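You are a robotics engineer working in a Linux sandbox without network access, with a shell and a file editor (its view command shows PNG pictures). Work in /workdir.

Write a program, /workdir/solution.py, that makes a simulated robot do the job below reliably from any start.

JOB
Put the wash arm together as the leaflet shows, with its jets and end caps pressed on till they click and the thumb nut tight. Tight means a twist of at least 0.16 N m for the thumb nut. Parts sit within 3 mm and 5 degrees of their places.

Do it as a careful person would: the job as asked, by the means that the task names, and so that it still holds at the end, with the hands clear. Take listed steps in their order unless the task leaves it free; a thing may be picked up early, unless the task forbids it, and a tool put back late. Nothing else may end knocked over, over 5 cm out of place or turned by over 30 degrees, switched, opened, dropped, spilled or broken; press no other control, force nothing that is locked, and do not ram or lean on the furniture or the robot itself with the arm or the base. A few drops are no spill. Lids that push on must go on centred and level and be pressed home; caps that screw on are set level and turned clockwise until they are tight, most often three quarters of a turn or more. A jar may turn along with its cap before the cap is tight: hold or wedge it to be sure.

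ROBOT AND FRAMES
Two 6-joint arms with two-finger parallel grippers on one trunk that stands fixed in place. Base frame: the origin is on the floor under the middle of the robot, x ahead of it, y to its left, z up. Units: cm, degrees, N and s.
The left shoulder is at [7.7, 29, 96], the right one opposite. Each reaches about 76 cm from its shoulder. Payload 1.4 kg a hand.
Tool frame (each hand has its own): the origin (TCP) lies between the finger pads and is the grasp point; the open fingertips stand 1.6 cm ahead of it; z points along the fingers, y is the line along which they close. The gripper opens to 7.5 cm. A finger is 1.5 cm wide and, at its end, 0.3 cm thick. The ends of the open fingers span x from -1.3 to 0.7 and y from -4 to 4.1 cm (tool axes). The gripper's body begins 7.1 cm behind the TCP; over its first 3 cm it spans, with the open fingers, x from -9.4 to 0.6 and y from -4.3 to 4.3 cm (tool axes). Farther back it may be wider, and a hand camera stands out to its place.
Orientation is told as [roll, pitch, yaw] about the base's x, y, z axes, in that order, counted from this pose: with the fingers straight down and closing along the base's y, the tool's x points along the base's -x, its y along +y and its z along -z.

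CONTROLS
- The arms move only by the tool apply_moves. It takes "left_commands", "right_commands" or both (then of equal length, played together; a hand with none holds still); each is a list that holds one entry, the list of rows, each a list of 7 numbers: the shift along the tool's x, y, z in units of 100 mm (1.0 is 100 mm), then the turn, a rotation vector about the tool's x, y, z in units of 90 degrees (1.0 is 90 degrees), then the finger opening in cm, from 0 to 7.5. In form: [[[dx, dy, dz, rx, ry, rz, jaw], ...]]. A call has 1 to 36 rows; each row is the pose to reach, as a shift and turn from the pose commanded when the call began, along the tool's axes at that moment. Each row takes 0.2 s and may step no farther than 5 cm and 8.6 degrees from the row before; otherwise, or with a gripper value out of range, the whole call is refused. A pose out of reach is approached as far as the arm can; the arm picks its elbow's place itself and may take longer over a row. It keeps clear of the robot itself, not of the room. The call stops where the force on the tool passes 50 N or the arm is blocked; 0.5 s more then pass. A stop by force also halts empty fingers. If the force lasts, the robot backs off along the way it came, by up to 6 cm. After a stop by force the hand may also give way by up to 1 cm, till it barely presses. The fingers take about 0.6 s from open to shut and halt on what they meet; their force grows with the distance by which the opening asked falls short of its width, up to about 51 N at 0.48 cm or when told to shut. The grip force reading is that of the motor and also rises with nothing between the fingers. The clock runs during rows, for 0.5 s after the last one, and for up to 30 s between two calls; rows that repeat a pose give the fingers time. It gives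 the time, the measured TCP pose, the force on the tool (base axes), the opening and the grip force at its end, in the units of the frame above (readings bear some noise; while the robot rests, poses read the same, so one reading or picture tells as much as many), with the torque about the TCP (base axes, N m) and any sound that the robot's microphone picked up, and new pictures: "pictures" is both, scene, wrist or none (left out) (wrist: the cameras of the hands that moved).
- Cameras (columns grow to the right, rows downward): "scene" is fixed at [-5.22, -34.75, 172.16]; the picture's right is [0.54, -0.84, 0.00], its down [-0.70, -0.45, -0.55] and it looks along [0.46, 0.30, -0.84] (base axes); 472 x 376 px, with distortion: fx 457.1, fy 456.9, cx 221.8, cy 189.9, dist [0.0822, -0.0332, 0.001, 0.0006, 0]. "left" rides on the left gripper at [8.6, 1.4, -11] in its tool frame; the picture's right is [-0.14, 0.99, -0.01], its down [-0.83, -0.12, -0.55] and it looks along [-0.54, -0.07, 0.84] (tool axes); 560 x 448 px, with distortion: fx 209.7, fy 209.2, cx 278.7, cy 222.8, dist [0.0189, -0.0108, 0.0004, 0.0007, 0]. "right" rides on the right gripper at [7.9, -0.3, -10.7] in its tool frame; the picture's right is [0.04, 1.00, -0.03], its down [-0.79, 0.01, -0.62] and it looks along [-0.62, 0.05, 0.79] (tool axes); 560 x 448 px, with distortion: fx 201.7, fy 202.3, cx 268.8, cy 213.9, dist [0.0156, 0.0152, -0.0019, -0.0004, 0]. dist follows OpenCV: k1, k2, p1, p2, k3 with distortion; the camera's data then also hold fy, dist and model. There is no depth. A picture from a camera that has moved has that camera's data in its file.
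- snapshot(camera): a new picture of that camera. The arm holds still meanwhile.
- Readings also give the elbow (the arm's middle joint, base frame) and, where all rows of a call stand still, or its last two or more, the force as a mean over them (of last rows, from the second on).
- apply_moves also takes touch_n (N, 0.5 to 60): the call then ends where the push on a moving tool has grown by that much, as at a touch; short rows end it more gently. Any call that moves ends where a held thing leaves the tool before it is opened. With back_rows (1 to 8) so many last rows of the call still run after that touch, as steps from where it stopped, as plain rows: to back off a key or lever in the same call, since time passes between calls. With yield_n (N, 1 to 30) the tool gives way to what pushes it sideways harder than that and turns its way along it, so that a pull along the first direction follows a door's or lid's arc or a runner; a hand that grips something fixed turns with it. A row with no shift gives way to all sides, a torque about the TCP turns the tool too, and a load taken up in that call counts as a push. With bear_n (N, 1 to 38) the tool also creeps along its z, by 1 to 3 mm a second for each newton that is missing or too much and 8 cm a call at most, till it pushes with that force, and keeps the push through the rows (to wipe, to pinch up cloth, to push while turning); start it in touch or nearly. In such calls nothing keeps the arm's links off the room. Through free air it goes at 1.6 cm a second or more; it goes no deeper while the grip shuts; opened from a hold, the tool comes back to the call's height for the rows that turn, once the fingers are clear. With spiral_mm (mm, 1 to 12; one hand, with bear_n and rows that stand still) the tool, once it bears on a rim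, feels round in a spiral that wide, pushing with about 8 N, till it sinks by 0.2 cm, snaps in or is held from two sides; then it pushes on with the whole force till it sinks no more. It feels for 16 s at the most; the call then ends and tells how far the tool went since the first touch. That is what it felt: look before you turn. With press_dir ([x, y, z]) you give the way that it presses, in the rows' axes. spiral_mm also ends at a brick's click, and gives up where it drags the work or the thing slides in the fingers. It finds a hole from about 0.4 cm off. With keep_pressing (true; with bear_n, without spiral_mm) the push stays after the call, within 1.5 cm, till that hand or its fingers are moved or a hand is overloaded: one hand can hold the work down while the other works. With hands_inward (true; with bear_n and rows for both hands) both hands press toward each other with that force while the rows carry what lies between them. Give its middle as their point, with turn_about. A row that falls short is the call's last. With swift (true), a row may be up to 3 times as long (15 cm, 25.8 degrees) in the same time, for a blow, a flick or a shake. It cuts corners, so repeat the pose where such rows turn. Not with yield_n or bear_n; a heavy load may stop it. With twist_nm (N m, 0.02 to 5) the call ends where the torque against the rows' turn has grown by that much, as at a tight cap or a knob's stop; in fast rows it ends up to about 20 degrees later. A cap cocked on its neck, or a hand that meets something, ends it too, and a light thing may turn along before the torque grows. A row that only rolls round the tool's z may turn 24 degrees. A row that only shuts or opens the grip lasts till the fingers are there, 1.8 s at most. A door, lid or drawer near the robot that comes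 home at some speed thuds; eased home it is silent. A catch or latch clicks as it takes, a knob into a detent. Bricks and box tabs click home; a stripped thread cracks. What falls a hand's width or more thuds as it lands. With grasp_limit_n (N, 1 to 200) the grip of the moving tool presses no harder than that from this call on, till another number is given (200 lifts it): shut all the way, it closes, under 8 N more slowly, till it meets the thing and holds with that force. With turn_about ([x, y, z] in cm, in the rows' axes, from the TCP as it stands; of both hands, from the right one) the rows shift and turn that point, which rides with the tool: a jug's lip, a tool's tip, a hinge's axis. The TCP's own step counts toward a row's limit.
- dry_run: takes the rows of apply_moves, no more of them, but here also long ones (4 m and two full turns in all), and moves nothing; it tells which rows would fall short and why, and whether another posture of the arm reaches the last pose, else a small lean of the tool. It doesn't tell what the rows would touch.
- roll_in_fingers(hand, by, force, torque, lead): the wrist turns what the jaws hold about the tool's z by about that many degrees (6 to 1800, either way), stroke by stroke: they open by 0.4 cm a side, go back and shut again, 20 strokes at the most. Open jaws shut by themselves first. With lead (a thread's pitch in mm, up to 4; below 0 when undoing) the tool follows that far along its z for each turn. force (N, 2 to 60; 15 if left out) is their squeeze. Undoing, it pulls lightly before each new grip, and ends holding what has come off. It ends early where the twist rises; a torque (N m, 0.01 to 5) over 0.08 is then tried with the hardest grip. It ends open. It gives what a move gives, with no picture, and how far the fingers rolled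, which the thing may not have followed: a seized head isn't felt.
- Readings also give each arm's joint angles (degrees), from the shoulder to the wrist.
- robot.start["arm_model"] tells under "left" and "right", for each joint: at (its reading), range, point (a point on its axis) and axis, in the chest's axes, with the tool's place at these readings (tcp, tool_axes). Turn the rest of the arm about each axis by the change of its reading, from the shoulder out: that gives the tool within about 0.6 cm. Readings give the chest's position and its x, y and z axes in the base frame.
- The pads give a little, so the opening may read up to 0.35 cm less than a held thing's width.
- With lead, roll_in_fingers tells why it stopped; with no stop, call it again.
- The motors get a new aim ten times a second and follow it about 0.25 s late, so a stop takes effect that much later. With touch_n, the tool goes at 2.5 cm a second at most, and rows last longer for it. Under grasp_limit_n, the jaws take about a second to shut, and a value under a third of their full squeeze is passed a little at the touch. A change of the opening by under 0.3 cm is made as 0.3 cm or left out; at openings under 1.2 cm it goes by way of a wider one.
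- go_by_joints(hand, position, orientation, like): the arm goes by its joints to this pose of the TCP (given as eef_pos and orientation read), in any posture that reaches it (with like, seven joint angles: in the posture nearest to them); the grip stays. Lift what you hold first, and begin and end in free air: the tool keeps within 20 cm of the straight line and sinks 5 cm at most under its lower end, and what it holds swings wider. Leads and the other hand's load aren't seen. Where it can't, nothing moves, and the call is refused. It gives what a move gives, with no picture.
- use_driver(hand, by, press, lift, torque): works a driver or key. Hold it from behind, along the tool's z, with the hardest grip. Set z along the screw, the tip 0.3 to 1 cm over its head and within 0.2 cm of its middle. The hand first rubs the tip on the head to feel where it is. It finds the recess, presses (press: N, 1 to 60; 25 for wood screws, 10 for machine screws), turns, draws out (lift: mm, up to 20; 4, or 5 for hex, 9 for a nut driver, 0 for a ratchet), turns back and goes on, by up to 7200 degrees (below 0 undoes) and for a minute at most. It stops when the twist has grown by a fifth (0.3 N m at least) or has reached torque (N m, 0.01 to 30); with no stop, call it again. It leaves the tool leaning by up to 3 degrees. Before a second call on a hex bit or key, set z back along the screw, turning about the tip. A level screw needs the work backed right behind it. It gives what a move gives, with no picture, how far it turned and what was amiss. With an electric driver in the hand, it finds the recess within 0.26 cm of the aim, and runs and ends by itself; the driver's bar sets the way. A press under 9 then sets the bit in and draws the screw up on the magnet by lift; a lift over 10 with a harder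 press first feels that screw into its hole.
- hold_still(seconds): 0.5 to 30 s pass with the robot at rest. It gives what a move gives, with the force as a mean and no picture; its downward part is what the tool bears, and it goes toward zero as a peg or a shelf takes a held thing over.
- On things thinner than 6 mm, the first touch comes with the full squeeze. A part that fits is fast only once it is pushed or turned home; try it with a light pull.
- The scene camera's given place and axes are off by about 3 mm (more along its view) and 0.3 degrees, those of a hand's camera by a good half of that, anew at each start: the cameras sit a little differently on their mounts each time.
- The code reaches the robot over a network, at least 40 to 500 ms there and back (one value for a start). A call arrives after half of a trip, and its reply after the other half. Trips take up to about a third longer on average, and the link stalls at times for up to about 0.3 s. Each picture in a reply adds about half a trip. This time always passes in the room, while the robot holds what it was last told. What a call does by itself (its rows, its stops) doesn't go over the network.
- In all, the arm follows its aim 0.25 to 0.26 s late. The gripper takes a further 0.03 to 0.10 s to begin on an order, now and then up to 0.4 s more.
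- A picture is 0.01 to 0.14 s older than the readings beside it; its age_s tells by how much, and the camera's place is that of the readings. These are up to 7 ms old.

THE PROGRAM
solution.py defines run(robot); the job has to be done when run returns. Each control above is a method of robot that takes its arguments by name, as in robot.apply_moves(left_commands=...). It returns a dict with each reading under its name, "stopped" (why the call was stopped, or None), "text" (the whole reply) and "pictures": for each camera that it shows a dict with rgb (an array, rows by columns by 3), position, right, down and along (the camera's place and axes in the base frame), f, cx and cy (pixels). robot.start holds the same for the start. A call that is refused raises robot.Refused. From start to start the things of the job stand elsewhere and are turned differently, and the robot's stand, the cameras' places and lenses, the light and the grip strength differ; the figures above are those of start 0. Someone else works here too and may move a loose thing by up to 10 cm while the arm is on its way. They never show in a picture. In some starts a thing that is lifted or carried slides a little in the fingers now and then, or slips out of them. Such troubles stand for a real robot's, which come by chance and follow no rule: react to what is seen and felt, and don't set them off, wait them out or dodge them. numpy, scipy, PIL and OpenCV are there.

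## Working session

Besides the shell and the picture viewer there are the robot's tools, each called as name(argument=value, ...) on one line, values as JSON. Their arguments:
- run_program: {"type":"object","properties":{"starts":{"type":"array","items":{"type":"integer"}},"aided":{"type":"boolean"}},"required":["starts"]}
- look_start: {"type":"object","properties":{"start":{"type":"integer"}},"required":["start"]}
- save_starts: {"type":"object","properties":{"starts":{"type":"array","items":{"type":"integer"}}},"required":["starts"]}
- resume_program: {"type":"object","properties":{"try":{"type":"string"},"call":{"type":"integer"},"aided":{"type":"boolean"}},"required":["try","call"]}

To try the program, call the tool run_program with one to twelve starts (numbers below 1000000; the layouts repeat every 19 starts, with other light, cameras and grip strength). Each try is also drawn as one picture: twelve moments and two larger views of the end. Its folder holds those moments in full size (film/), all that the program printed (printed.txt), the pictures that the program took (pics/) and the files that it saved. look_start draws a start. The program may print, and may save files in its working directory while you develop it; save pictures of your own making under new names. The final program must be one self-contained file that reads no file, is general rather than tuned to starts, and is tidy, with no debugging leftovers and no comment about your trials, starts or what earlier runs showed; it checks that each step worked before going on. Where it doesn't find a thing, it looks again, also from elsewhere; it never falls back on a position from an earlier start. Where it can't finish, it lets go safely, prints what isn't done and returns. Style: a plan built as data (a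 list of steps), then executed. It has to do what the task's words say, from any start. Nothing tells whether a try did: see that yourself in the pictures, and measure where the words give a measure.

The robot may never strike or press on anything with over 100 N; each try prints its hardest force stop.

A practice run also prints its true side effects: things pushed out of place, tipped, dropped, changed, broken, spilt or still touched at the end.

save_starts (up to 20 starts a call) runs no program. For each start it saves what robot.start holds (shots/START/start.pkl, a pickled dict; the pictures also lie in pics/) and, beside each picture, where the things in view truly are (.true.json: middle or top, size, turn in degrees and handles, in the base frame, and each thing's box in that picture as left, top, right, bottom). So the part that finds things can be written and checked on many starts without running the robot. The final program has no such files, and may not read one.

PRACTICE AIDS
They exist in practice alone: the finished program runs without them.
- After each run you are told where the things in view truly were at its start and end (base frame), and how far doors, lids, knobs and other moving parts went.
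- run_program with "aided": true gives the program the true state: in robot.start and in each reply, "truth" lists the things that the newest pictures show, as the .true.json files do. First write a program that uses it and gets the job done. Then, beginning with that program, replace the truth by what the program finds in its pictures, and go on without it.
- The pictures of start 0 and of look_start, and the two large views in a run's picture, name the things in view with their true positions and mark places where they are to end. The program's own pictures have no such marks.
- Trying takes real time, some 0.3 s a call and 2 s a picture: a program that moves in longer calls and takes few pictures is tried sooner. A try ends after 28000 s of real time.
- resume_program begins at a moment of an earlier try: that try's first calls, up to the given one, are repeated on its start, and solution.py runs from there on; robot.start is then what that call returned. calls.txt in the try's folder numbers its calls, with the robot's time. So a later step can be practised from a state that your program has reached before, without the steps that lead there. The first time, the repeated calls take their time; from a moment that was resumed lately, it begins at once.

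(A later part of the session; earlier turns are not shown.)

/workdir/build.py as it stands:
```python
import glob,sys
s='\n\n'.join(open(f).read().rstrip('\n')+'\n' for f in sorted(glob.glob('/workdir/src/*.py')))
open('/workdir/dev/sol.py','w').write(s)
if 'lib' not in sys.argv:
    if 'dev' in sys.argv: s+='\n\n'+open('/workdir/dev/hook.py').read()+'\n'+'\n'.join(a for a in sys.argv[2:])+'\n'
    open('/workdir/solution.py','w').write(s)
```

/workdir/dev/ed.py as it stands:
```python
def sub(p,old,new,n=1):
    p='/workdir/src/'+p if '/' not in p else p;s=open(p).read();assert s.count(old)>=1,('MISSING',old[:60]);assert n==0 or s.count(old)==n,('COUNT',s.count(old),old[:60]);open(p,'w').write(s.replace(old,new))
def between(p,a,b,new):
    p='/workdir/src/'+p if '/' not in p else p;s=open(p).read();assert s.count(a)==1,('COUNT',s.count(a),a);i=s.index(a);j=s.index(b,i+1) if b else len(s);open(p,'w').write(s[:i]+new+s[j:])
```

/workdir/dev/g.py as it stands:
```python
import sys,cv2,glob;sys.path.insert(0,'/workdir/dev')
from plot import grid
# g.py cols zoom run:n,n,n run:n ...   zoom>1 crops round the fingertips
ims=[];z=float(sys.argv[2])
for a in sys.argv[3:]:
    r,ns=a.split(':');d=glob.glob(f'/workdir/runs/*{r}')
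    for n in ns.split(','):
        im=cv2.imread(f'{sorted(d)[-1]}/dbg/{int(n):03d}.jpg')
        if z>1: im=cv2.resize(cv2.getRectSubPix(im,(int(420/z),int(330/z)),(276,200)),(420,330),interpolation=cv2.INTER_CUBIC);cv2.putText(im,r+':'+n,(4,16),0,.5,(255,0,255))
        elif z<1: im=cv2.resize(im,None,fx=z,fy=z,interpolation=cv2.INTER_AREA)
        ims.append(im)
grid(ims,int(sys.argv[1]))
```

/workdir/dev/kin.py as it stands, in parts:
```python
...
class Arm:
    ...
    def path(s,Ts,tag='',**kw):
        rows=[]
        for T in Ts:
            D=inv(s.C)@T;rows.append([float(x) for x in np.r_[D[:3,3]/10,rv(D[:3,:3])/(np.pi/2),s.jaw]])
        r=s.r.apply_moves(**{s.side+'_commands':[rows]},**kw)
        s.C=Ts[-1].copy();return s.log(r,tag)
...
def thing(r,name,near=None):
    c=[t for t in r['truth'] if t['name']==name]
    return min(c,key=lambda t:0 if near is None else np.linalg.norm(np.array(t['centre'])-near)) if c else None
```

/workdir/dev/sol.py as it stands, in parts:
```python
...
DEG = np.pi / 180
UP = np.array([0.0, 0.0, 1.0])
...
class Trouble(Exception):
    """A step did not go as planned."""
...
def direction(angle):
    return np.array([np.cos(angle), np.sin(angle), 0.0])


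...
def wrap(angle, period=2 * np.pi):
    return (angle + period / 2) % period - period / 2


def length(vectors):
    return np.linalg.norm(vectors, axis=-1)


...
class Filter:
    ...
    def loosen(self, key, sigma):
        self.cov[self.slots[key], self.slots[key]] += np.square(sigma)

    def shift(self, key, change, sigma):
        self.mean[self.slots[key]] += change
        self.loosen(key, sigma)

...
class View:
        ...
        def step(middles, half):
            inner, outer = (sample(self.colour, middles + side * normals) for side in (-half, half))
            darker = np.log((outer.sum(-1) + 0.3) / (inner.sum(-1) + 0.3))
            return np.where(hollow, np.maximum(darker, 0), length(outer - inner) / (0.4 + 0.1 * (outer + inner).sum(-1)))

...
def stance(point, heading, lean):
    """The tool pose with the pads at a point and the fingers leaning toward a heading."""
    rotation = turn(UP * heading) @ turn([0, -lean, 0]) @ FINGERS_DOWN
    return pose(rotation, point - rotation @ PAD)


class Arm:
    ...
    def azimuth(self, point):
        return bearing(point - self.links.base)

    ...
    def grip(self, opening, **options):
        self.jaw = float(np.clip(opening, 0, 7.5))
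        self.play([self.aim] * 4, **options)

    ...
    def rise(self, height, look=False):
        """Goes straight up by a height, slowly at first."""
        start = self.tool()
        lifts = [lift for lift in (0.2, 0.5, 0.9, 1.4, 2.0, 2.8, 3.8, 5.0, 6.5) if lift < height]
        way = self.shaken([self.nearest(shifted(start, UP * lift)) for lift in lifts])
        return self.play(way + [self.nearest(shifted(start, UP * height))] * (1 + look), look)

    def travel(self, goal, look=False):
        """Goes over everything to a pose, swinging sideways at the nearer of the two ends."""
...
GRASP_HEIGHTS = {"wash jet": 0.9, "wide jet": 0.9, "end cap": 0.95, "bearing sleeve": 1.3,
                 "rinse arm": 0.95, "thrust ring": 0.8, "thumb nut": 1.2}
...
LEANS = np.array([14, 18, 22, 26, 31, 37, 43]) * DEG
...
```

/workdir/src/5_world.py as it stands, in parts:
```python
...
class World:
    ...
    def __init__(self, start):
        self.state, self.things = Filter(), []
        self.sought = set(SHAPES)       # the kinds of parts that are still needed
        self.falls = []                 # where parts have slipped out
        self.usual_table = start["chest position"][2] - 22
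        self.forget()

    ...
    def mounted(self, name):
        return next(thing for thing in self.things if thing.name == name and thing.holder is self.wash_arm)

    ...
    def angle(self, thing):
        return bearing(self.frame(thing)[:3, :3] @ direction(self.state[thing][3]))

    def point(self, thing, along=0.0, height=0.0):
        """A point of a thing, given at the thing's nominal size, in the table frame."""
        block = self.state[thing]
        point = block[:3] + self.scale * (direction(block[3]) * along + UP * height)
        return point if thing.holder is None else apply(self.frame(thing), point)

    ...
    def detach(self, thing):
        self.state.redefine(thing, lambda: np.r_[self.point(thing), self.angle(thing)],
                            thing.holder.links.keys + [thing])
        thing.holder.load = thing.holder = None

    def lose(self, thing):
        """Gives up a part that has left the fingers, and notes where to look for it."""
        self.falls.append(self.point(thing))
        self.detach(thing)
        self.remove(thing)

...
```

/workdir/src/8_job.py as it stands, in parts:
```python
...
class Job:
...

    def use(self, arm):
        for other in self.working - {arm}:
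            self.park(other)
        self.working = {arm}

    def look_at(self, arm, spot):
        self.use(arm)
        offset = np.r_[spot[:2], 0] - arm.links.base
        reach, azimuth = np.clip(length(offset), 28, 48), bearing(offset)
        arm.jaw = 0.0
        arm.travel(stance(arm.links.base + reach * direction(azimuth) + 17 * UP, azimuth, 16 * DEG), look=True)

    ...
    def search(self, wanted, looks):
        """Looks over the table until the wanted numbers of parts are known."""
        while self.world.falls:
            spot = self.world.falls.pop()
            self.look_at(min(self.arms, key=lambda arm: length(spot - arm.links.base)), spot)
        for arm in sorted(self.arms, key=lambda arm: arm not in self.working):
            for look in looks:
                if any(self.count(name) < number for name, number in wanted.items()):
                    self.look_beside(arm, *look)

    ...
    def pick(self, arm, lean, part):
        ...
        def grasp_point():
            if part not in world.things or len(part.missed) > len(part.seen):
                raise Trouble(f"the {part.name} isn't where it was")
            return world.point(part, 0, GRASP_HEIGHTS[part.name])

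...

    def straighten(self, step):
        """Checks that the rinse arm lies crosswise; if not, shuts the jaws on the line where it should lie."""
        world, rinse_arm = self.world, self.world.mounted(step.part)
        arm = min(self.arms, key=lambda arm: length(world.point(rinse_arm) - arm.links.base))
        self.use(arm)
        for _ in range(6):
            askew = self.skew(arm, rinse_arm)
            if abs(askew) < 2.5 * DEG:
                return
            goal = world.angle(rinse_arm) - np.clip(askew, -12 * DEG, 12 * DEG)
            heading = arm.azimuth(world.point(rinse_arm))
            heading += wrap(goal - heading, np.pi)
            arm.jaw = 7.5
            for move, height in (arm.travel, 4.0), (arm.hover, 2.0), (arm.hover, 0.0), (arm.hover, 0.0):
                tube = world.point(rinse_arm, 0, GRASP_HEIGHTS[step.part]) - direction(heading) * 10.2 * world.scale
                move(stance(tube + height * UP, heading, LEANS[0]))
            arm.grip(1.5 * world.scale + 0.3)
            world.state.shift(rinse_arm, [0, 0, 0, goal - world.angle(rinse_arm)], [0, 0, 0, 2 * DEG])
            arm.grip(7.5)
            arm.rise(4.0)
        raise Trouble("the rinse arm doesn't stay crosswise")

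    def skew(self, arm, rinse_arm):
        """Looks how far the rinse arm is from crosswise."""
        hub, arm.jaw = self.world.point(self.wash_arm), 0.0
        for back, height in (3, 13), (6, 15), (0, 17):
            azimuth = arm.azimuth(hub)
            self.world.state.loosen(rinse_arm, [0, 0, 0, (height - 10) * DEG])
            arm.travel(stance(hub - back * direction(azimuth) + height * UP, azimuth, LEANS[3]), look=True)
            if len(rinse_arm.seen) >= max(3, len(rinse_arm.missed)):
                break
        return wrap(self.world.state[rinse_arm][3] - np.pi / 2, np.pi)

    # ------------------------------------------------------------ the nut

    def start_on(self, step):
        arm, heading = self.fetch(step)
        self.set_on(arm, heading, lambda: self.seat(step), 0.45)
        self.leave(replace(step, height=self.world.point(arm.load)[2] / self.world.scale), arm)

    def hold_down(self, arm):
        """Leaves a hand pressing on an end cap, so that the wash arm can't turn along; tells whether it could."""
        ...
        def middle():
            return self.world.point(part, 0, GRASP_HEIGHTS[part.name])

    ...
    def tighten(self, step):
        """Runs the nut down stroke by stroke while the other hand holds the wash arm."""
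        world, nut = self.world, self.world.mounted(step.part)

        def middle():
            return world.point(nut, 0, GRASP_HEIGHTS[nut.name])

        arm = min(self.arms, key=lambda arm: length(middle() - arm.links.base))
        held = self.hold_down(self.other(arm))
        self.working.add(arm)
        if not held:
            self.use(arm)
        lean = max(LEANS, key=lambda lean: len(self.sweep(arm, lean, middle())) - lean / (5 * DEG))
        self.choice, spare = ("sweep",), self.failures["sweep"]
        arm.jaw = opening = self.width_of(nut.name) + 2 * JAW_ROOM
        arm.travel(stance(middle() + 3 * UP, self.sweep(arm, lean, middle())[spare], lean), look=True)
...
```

```bash
cd /workdir && cat > dev/tr.sh <<'E'
#!/bin/bash
# tr.sh RUN from to : compact trace
awk "/$2/,/$3/" /workdir/runs/$1/trace.txt | sed 's/ parts [0-9/]*//; s/  */ /g; s/in\[[^]]*\]//; s/\[ /[/g' | cut -c1-${4:-170}
E
chmod +x dev/tr.sh; dev/tr.sh 020_start8 "STEP 13" "nip_up" | awk 'NR<=62' ; echo ...; grep twist runs/020_start8/trace.txt | awk '{printf "%s ",$2}'; dev/tr.sh 020_start8 "nip_up" "END" | tail -14
```

```text
=== STEP 13 rinse arm@0.0 call 389 t 0 scale 1.057
[389 0s] straighten rinse arm@0.0
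 #190 c390 l skew.travel pad[53.15 7.36 12.33] w0.00 wash 10/0 rinse 2/1 z4.40 a90.3
 #191 c391 l skew.travel pad[50.58 8.6 14.52] w0.00 wash 10/0 rinse 2/2 z4.40 a90.3
 #192 c392 l skew.travel pad[56.02 5.95 18.07] w0.00 wash 10/0 rinse 3/1 z4.41 a90.4
=== STEP 14 thumb nut@0.0 call 392 t 1013 scale 1.057
[392 1013s] start_on thumb nut@0.0
[392 1013s] pick L 26 thumb nut[63.7 34.1 0.4]
 #193 c393 l pick.travel pad[64.24 34.29 7.23] w4.51 wash 2/0 off[0.5 0.16 5.57] 0/1 rinse 0/0 z4.41 a90.4
thumb nut: the thumb nut isn't where it was
[393 1018s] recover
 #194 c397 l recover.rise pad[63.5 34.36 10.31] w5.51 wash 3/0 rinse 0/0 z4.41 a90.4
[397 1027s] start_on thumb nut@0.0
[397 1027s] pick L 31 thumb nut[63.8 34.1 0.4]
 #195 c398 l pick.travel pad[62.97 34.29 4.46] w4.51 wash 2/0 off[-0.78 0.15 2.8 ] 0/1 rinse 0/0 z4.41 a90.4
thumb nut: the thumb nut isn't where it was
[398 1030s] recover
 #196 c402 l recover.rise pad[62.86 34.28 7.55] w5.51 wash 3/0 rinse 0/0 z4.41 a90.4
[402 1038s] forget
[402 1038s] survey
 #197 c403 l look_at.travel pad[35.92 17.96 16.94] w0.00 wash 10/0 rinse 0/0 z4.64 a90.4
 #198 c404 l look_at.travel pad[49.28 9.45 17.83] w0.00 wash 10/0 rinse 1/3 z4.45 a90.3
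 #199 c405 l look_at.travel pad[41.79 32.37 16.79] w0.00 wash 10/0 rinse 0/1 z4.45 a90.4
 #200 c406 l look_at.travel pad[52.66 36.12 17.33] w0.00 wash 5/0 rinse 0/1 z4.44 a90.3
 #201 c407 l look_at.travel pad[45.63 20.44 17.21] w0.00 wash 10/0 rinse 3/1 z4.43 a90.4
 #202 c409 r look_at.travel pad[41.44 -19.77 17.26] w0.00 wash 6/0 rinse 0/1 z4.41 a90.4
 #203 c410 r look_at.travel pad[52.79 -23.9 17.28] w0.00 wash 7/0 rinse 0/1 z4.41 a90.4
 #204 c411 r look_at.travel pad[45.91 -8.26 17.41] w0.00 wash 8/0 rinse 2/2 z4.41 a90.3
 #205 c412 r look_at.travel pad[42.94 -29.86 16.7 ] w0.00 wash 5/0 rinse 0/1 z4.41 a90.3
 #206 c413 r look_at.travel pad[33.01 -21.15 16.96] w0.00 wash 5/0 rinse 0/1 z4.41 a90.3
 #207 c414 r look_at.travel pad[52.2 -17.58 17.29] w0.00 wash 7/0 rinse 0/1 z4.41 a90.3
 #208 c415 r look_at.travel pad[47.71 -6.36 17.22] w0.00 wash 9/0 rinse 2/2 z4.41 a90.2
 #209 c416 r look_at.travel pad[42.18 1.38 17.36] w0.00 wash 6/0 rinse 3/1 z4.41 a90.1
 #210 c418 l look_at.travel pad[42.51 42.07 17.15] w0.00 wash 5/0 rinse 0/0 z4.41 a90.1
[418 1092s] start_on thumb nut@0.0
[418 1092s] pick L 37 thumb nut[68.6 40. 0.3]
 #211 c419 l pick.travel pad[68.69 40.07 6.62] w4.55 wash 0/0 off[0.24 0.16 5. ] 1/0 rinse 0/0 z4.42 a90.1
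 #212 c420 l pick.hover pad[68.52 39.86 3.41] w4.55 wash 0/0 off[-0.17 -0.19 1.85] 1/0 rinse 0/0 z4.41 a90.1
 #213 c421 l pick.hover pad[68.83 39.97 1.42] w4.55 wash 0/0 off[0.39 0.05 -0.19] 1/0 rinse 0/0 z4.42 a90.1
 #214 c422 l pick.hover pad[68.53 40.06 1.89] w4.55 wash 0/0 off[0.06 0.13 0.28] 1/0 rinse 0/0 z4.42 a90.1
 #215 c423 l pick.hover pad[68.55 39.91 1.66] w4.55 wash 0/0 off[0.07 -0.03 0.05] 1/0 rinse 0/0 z4.42 a90.1
 #216 c425 l pick.look pad[68.5 39.93 1.65] w3.03 wash 0/0 off[0.06 0.01 0.05] 1/0 rinse 0/0 z4.42 a90.1
 #217 c427 l carry_to.travel pad[55.62 6.22 12.3 ] w3.03 wash 10/0 load 1/0  rel[0.13 0.39 10.97] TRUE[0.13 0.25 10.85] tilt 1 rinse 2/1 z4.41 a90.3
 #218 c429 l line_up.hover pad[55.87 6.73 10.51] w3.03 wash 10/0 load 1/0  rel[0.68 0.33 9.17] TRUE[0.7 0.11 9.05] tilt 1 rinse 2/1 z4.40 a90.3
 #219 c430 l line_up.hover pad[56.17 6.77 10.56] w3.03 wash 10/0 load 1/0  rel[0.8 0.06 9.21] TRUE[0.76 -0.08 9.15] tilt 1 rinse 2/1 z4.39 a90.3
 #220 c431 l line_up.hover pad[56.25 6.66 10.87] w3.03 wash 10/0 load 1/0  rel[0.71 -0.05 9.52] TRUE[0.69 -0.21 9.45] tilt 1 rinse 2/1 z4.39 a90.3
 #221 c450 l touch_down.bear pad[56.06 6.71 10.48] w3.03 wash 10/0 load 1/0  rel[0.66 0.13 9.12] TRUE[0.63 -0.02 9.05] tilt 1 rinse 2/1 z4.39 a90.3
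[450 1162s] gauge L 
 #222 c451 l gauge.look pad[56.06 6.72 10.49] w3.03 wash 10/0 load 1/0  rel[0.65 0.14 9.13] TRUE[0.63 -0.02 9.05] tilt 1 rinse 2/1 z4.38 a90.3
 #223 c453 l line_up.hover pad[56.1 6.09 10.99] w3.03 wash 10/0 load 1/0  rel[0.1 -0.04 9.62] TRUE[0.06 -0.19 9.55] tilt 1 rinse 1/2 z4.38 a90.3
 #224 c474 l touch_down.bear pad[55.72 6.17 9.76] w3.03 wash 10/0 load 1/0  rel[0.05 0.2 8.39] TRUE[0. 0. 8.25] tilt 0 rinse 2/1 z4.38 a90.3
[474 1196s] leave thumb nut@0.0 L
 #225 c478 l leave.rise pad[55.55 6.31 10.35] w4.55 wash 10/0 rinse 1/2 z4.38 a90.3 thumb 1/0 z7.85 off[-0.4 0.21 0.74]
=== STEP 15 thumb nut@0.0 call 478 t 1204 scale 1.061
[478 1204s] tighten thumb nut@0.0
[478 1204s] hold_down R
 #226 c480 r hold_down.travel pad[50.94 -9.55 12.78] w0.00 wash 5/0 rinse 0/0 z4.38 a90.3 thumb 0/0 z7.85 off[-4.98 -15.59 3.18]
 #227 c481 r hold_down.travel pad[51.09 -9.44 9.02] w0.00 wash 4/0 rinse 0/0 z4.38 a90.3 thumb 0/0 z7.85 off[-4.83 -15.43 -0.59]
 #228 c482 r set_finger_on.hover pad[51.12 -9.83 5.72] w0.00 wash 1/0 rinse 0/0 z4.38 a90.3 thumb 0/0 z7.85 off[-4.8 -15.83 -3.88]
 #229 c483 r set_finger_on.hover pad[51.03 -9.65 4.85] w0.00 wash 1/0 rinse 0/0 z4.38 a90.3 thumb 0/0 z7.85 off[-4.89 -15.65 -4.75]
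 #230 c489 r hold_down.bear pad[50.89 -9.81 4.05] w0.00 wash 1/0 rinse 0/0 z4.38 a90.3 thumb 0/0 z7.85 off[-4.94 -15.63 -5.56]
 #231 c490 l tighten.travel pad[55.71 5.16 12.9 ] w5.96 wash 6/1 rinse 2/2 z4.39 a90.2 thumb 0/1 z7.85 off[-0.07 -0.84 3.32]
...
0.02 0.06 0.03 0.04 0.05 0.06 -0.03 0.02 0.02 0.04 0.02 0.07 0.01 0.04 0.01 0.05 0.06 0.18 0.15 0.17 0.16 0.19 0.23 0.19 0.41 0.27 0.44 0.23 0.31  #253 c657 l take_hold.hover pad[55.87 6.23 8.78] w5.96 wash 7/1 rinse 0/3 z4.40 a90.2 thumb 1/0 z7.16 off[0.01 0.05 -0.07]
 twist 0.41 w 3.07
[659 1740s] nip_up L 3
 twist 0.27 w 3.03
 twist 0.44 w 3.03
 twist 0.23 w 3.03
 twist 0.31 w 3.03
 #254 c668 l tighten.rise pad[55.81 6.64 12.12] w5.96 wash 5/0 rinse 4/2 z4.40 a90.3 thumb 1/0 z7.10 off[-0.25 0.64 3.34]
=== STEP 16 rinse arm@0.0 call 672 t 1767 scale 1.059
[672 1767s] straighten rinse arm@0.0
 #255 c674 l skew.travel pad[53.39 7.46 12.04] w0.00 wash 10/0 rinse 0/4 z4.40 a90.3 thumb 0/0 z7.10 off[-2.71 1.53 3.26]
 #256 c675 l skew.travel pad[50.75 8.65 14.35] w0.00 wash 10/0 rinse 2/1 z4.40 a89.9 thumb 0/1 z7.10 off[-5.36 2.72 5.58]
 #257 c676 l skew.travel pad[56.33 5.97 17.42] w0.00 wash 10/0 rinse 1/2 z4.40 a89.9 thumb 1/0 z7.08 off[0.21 0.06 8.65]
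END calls 677 pics 257 t 1784 real 1107 cpu 17
```

View /workdir/runs/020_start8/film.png

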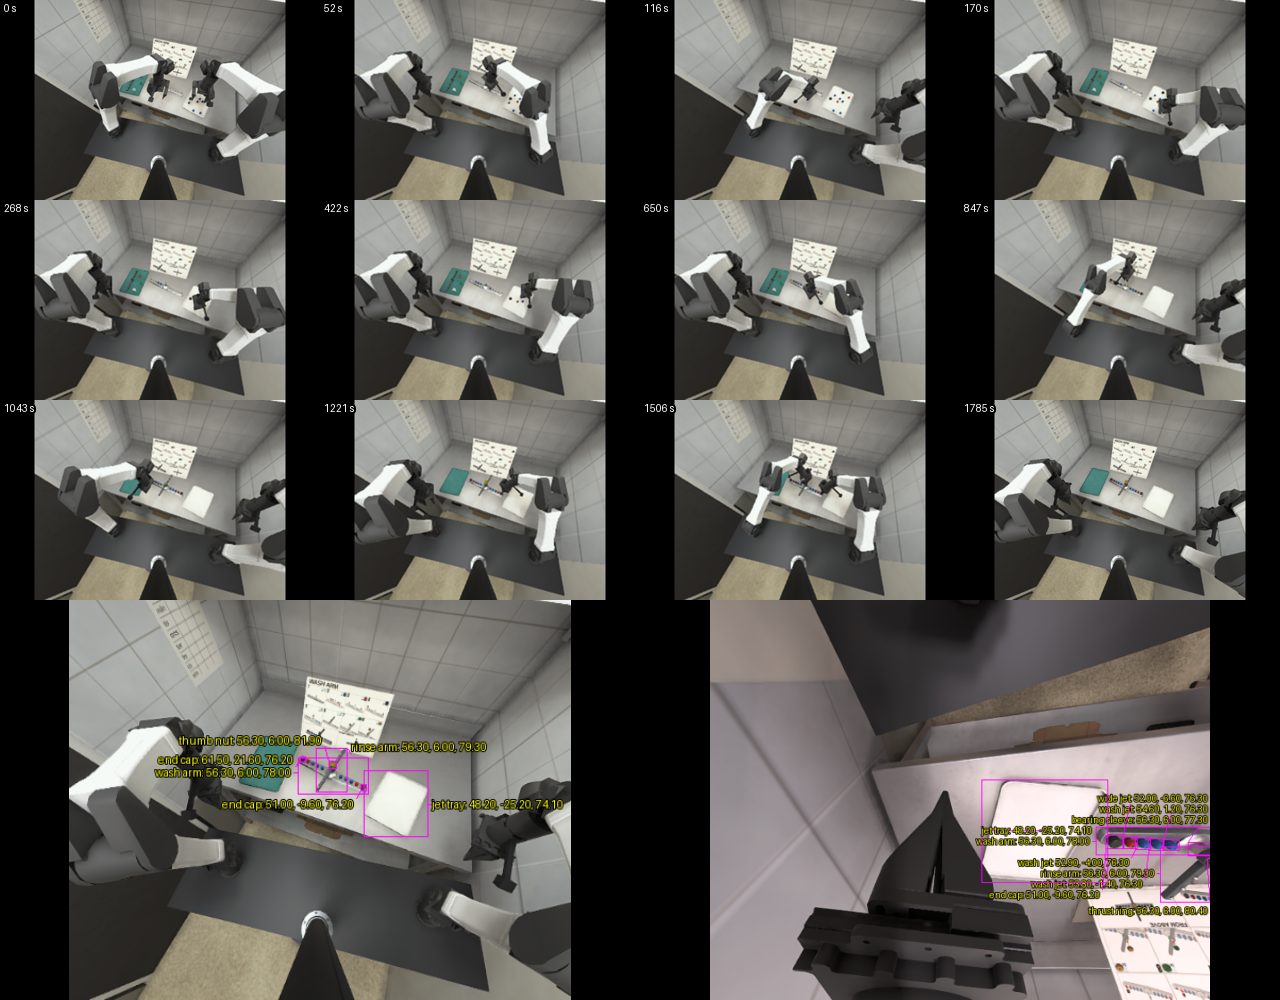

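```bash
cd /workdir && python3 dev/g.py 2 1 020_start8:255,257,254,194
```

```text
(no output)
```

View /workdir/v/a.png

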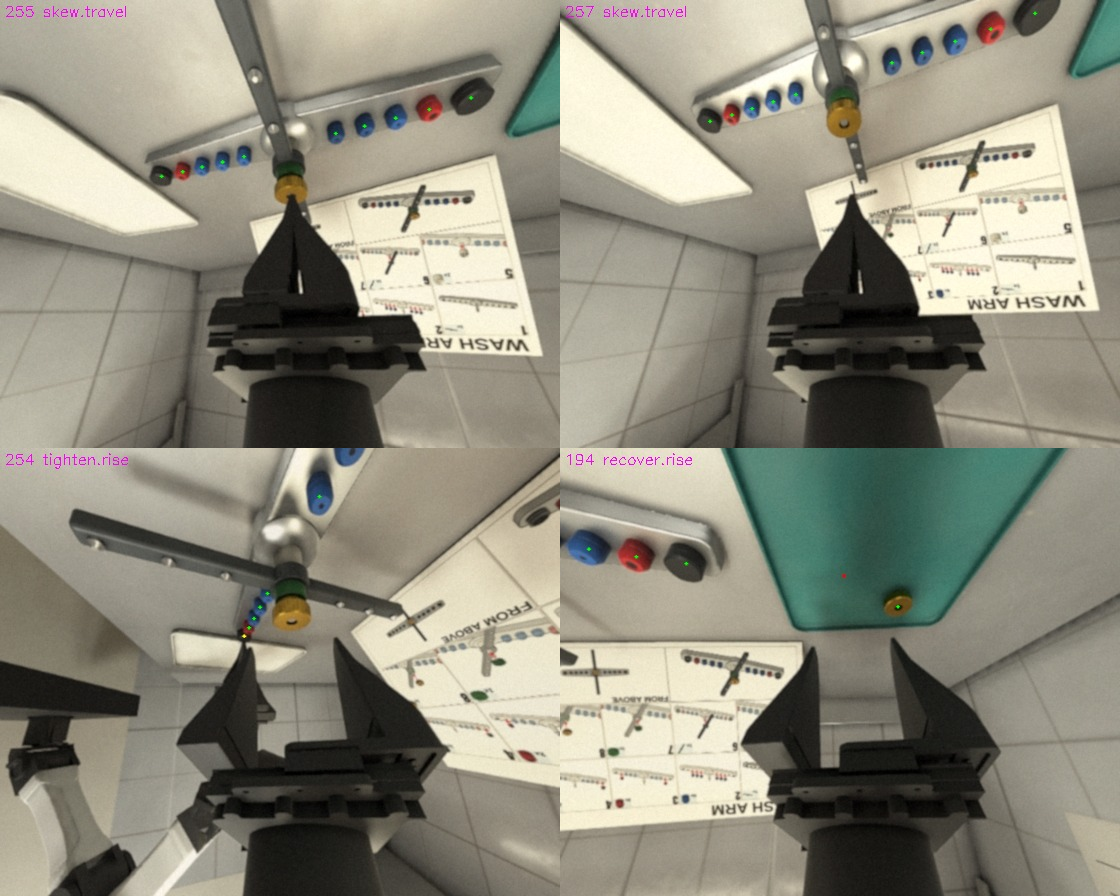

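```bash
cd /workdir && python3 - <<'E'
import sys;sys.path.insert(0,'dev')
from ed import *
between('8_job.py','    def straighten(self, step):','    # ------------------------------------------------------------ the nut','''    def straighten(self, step):
        """Checks that the rinse arm lies crosswise; if not, shuts the jaws on the line where it should lie."""
        world, rinse_arm = self.world, self.world.mounted(step.part)
        arm = self.nearer(world.point(rinse_arm))
        self.use(arm)
        for _ in range(9):
            askew, sure = self.skew(arm, rinse_arm)
            if sure and abs(askew) < 2.5 * DEG:
                return
            change = np.clip(-askew, -12 * DEG, 12 * DEG)
            heading = arm.azimuth(world.point(rinse_arm))
            heading += wrap(world.angle(rinse_arm) + change - heading, np.pi)
            for move, height in (arm.travel, 4.0), (arm.hover, 2.0), (arm.hover, 0.0), (arm.hover, 0.0):
                tube = world.point(rinse_arm, 0, GRASP_HEIGHTS[step.part]) - direction(heading) * 10.2 * world.scale
                move(stance(tube + height * UP, heading, LEANS[0]))
            arm.grip(0, grasp_limit_n=10)
            met = arm.width > 0.6
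            world.state.shift(rinse_arm, [0, 0, 0, change], [0, 0, 0, 2 * DEG])
            arm.grip(7.5, grasp_limit_n=200)
            arm.rise(4.0)
            if met and change == -askew:
                return
        raise Trouble("the rinse arm doesn't stay crosswise")

    def skew(self, arm, rinse_arm):
        """Looks how far the rinse arm is from crosswise, and tells whether it showed plainly."""
        hub, arm.jaw = self.world.point(self.wash_arm), 7.5
        for aside, doubt in np.radians([(0, 4), (30, 10), (-30, 30)]):
            heading = arm.azimuth(hub) + aside
            self.world.state.loosen(rinse_arm, [0, 0, 0, doubt])
            arm.travel(stance(hub - 7 * direction(heading) + 14 * UP, heading, LEANS[0]), look=True)
            sure = len(rinse_arm.seen) >= max(3, len(rinse_arm.missed))
            if sure:
                break
        return wrap(self.world.state[rinse_arm][3] - np.pi / 2, np.pi), sure

''')
sub('8_job.py','''    def use(self, arm):''','''    def nearer(self, point):
        return min(self.arms, key=lambda arm: length(point - arm.links.base))

    def use(self, arm):''')
sub('8_job.py','''arm = min(self.arms, key=lambda arm: length(middle() - arm.links.base))''','''arm = self.nearer(middle())''')
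sub('8_job.py','''            self.look_at(min(self.arms, key=lambda arm: length(spot - arm.links.base)), spot)
''','''            arm = self.nearer(spot)
            self.look_at(arm, spot - 6 * direction(arm.azimuth(spot)))
''')
sub('8_job.py','''            if part not in world.things or len(part.missed) > len(part.seen):
                raise''','''            if part in world.things and len(part.missed) > len(part.seen):
                world.lose(part)
            if part not in world.things:
                raise''')
sub('5_world.py','''        """Gives up a part that has left the fingers, and notes where to look for it."""
        self.falls.append(self.point(thing))
        self.detach(thing)
''','''        """Gives up a part that has left the fingers or its place, and notes where to look for it."""
        self.falls.append(self.point(thing))
        if thing.holder:
            self.detach(thing)
''')
sub('5_world.py','# where parts have slipped out','# where parts have gone missing')
E
python3 build.py dev
```

```text
(no output)
```

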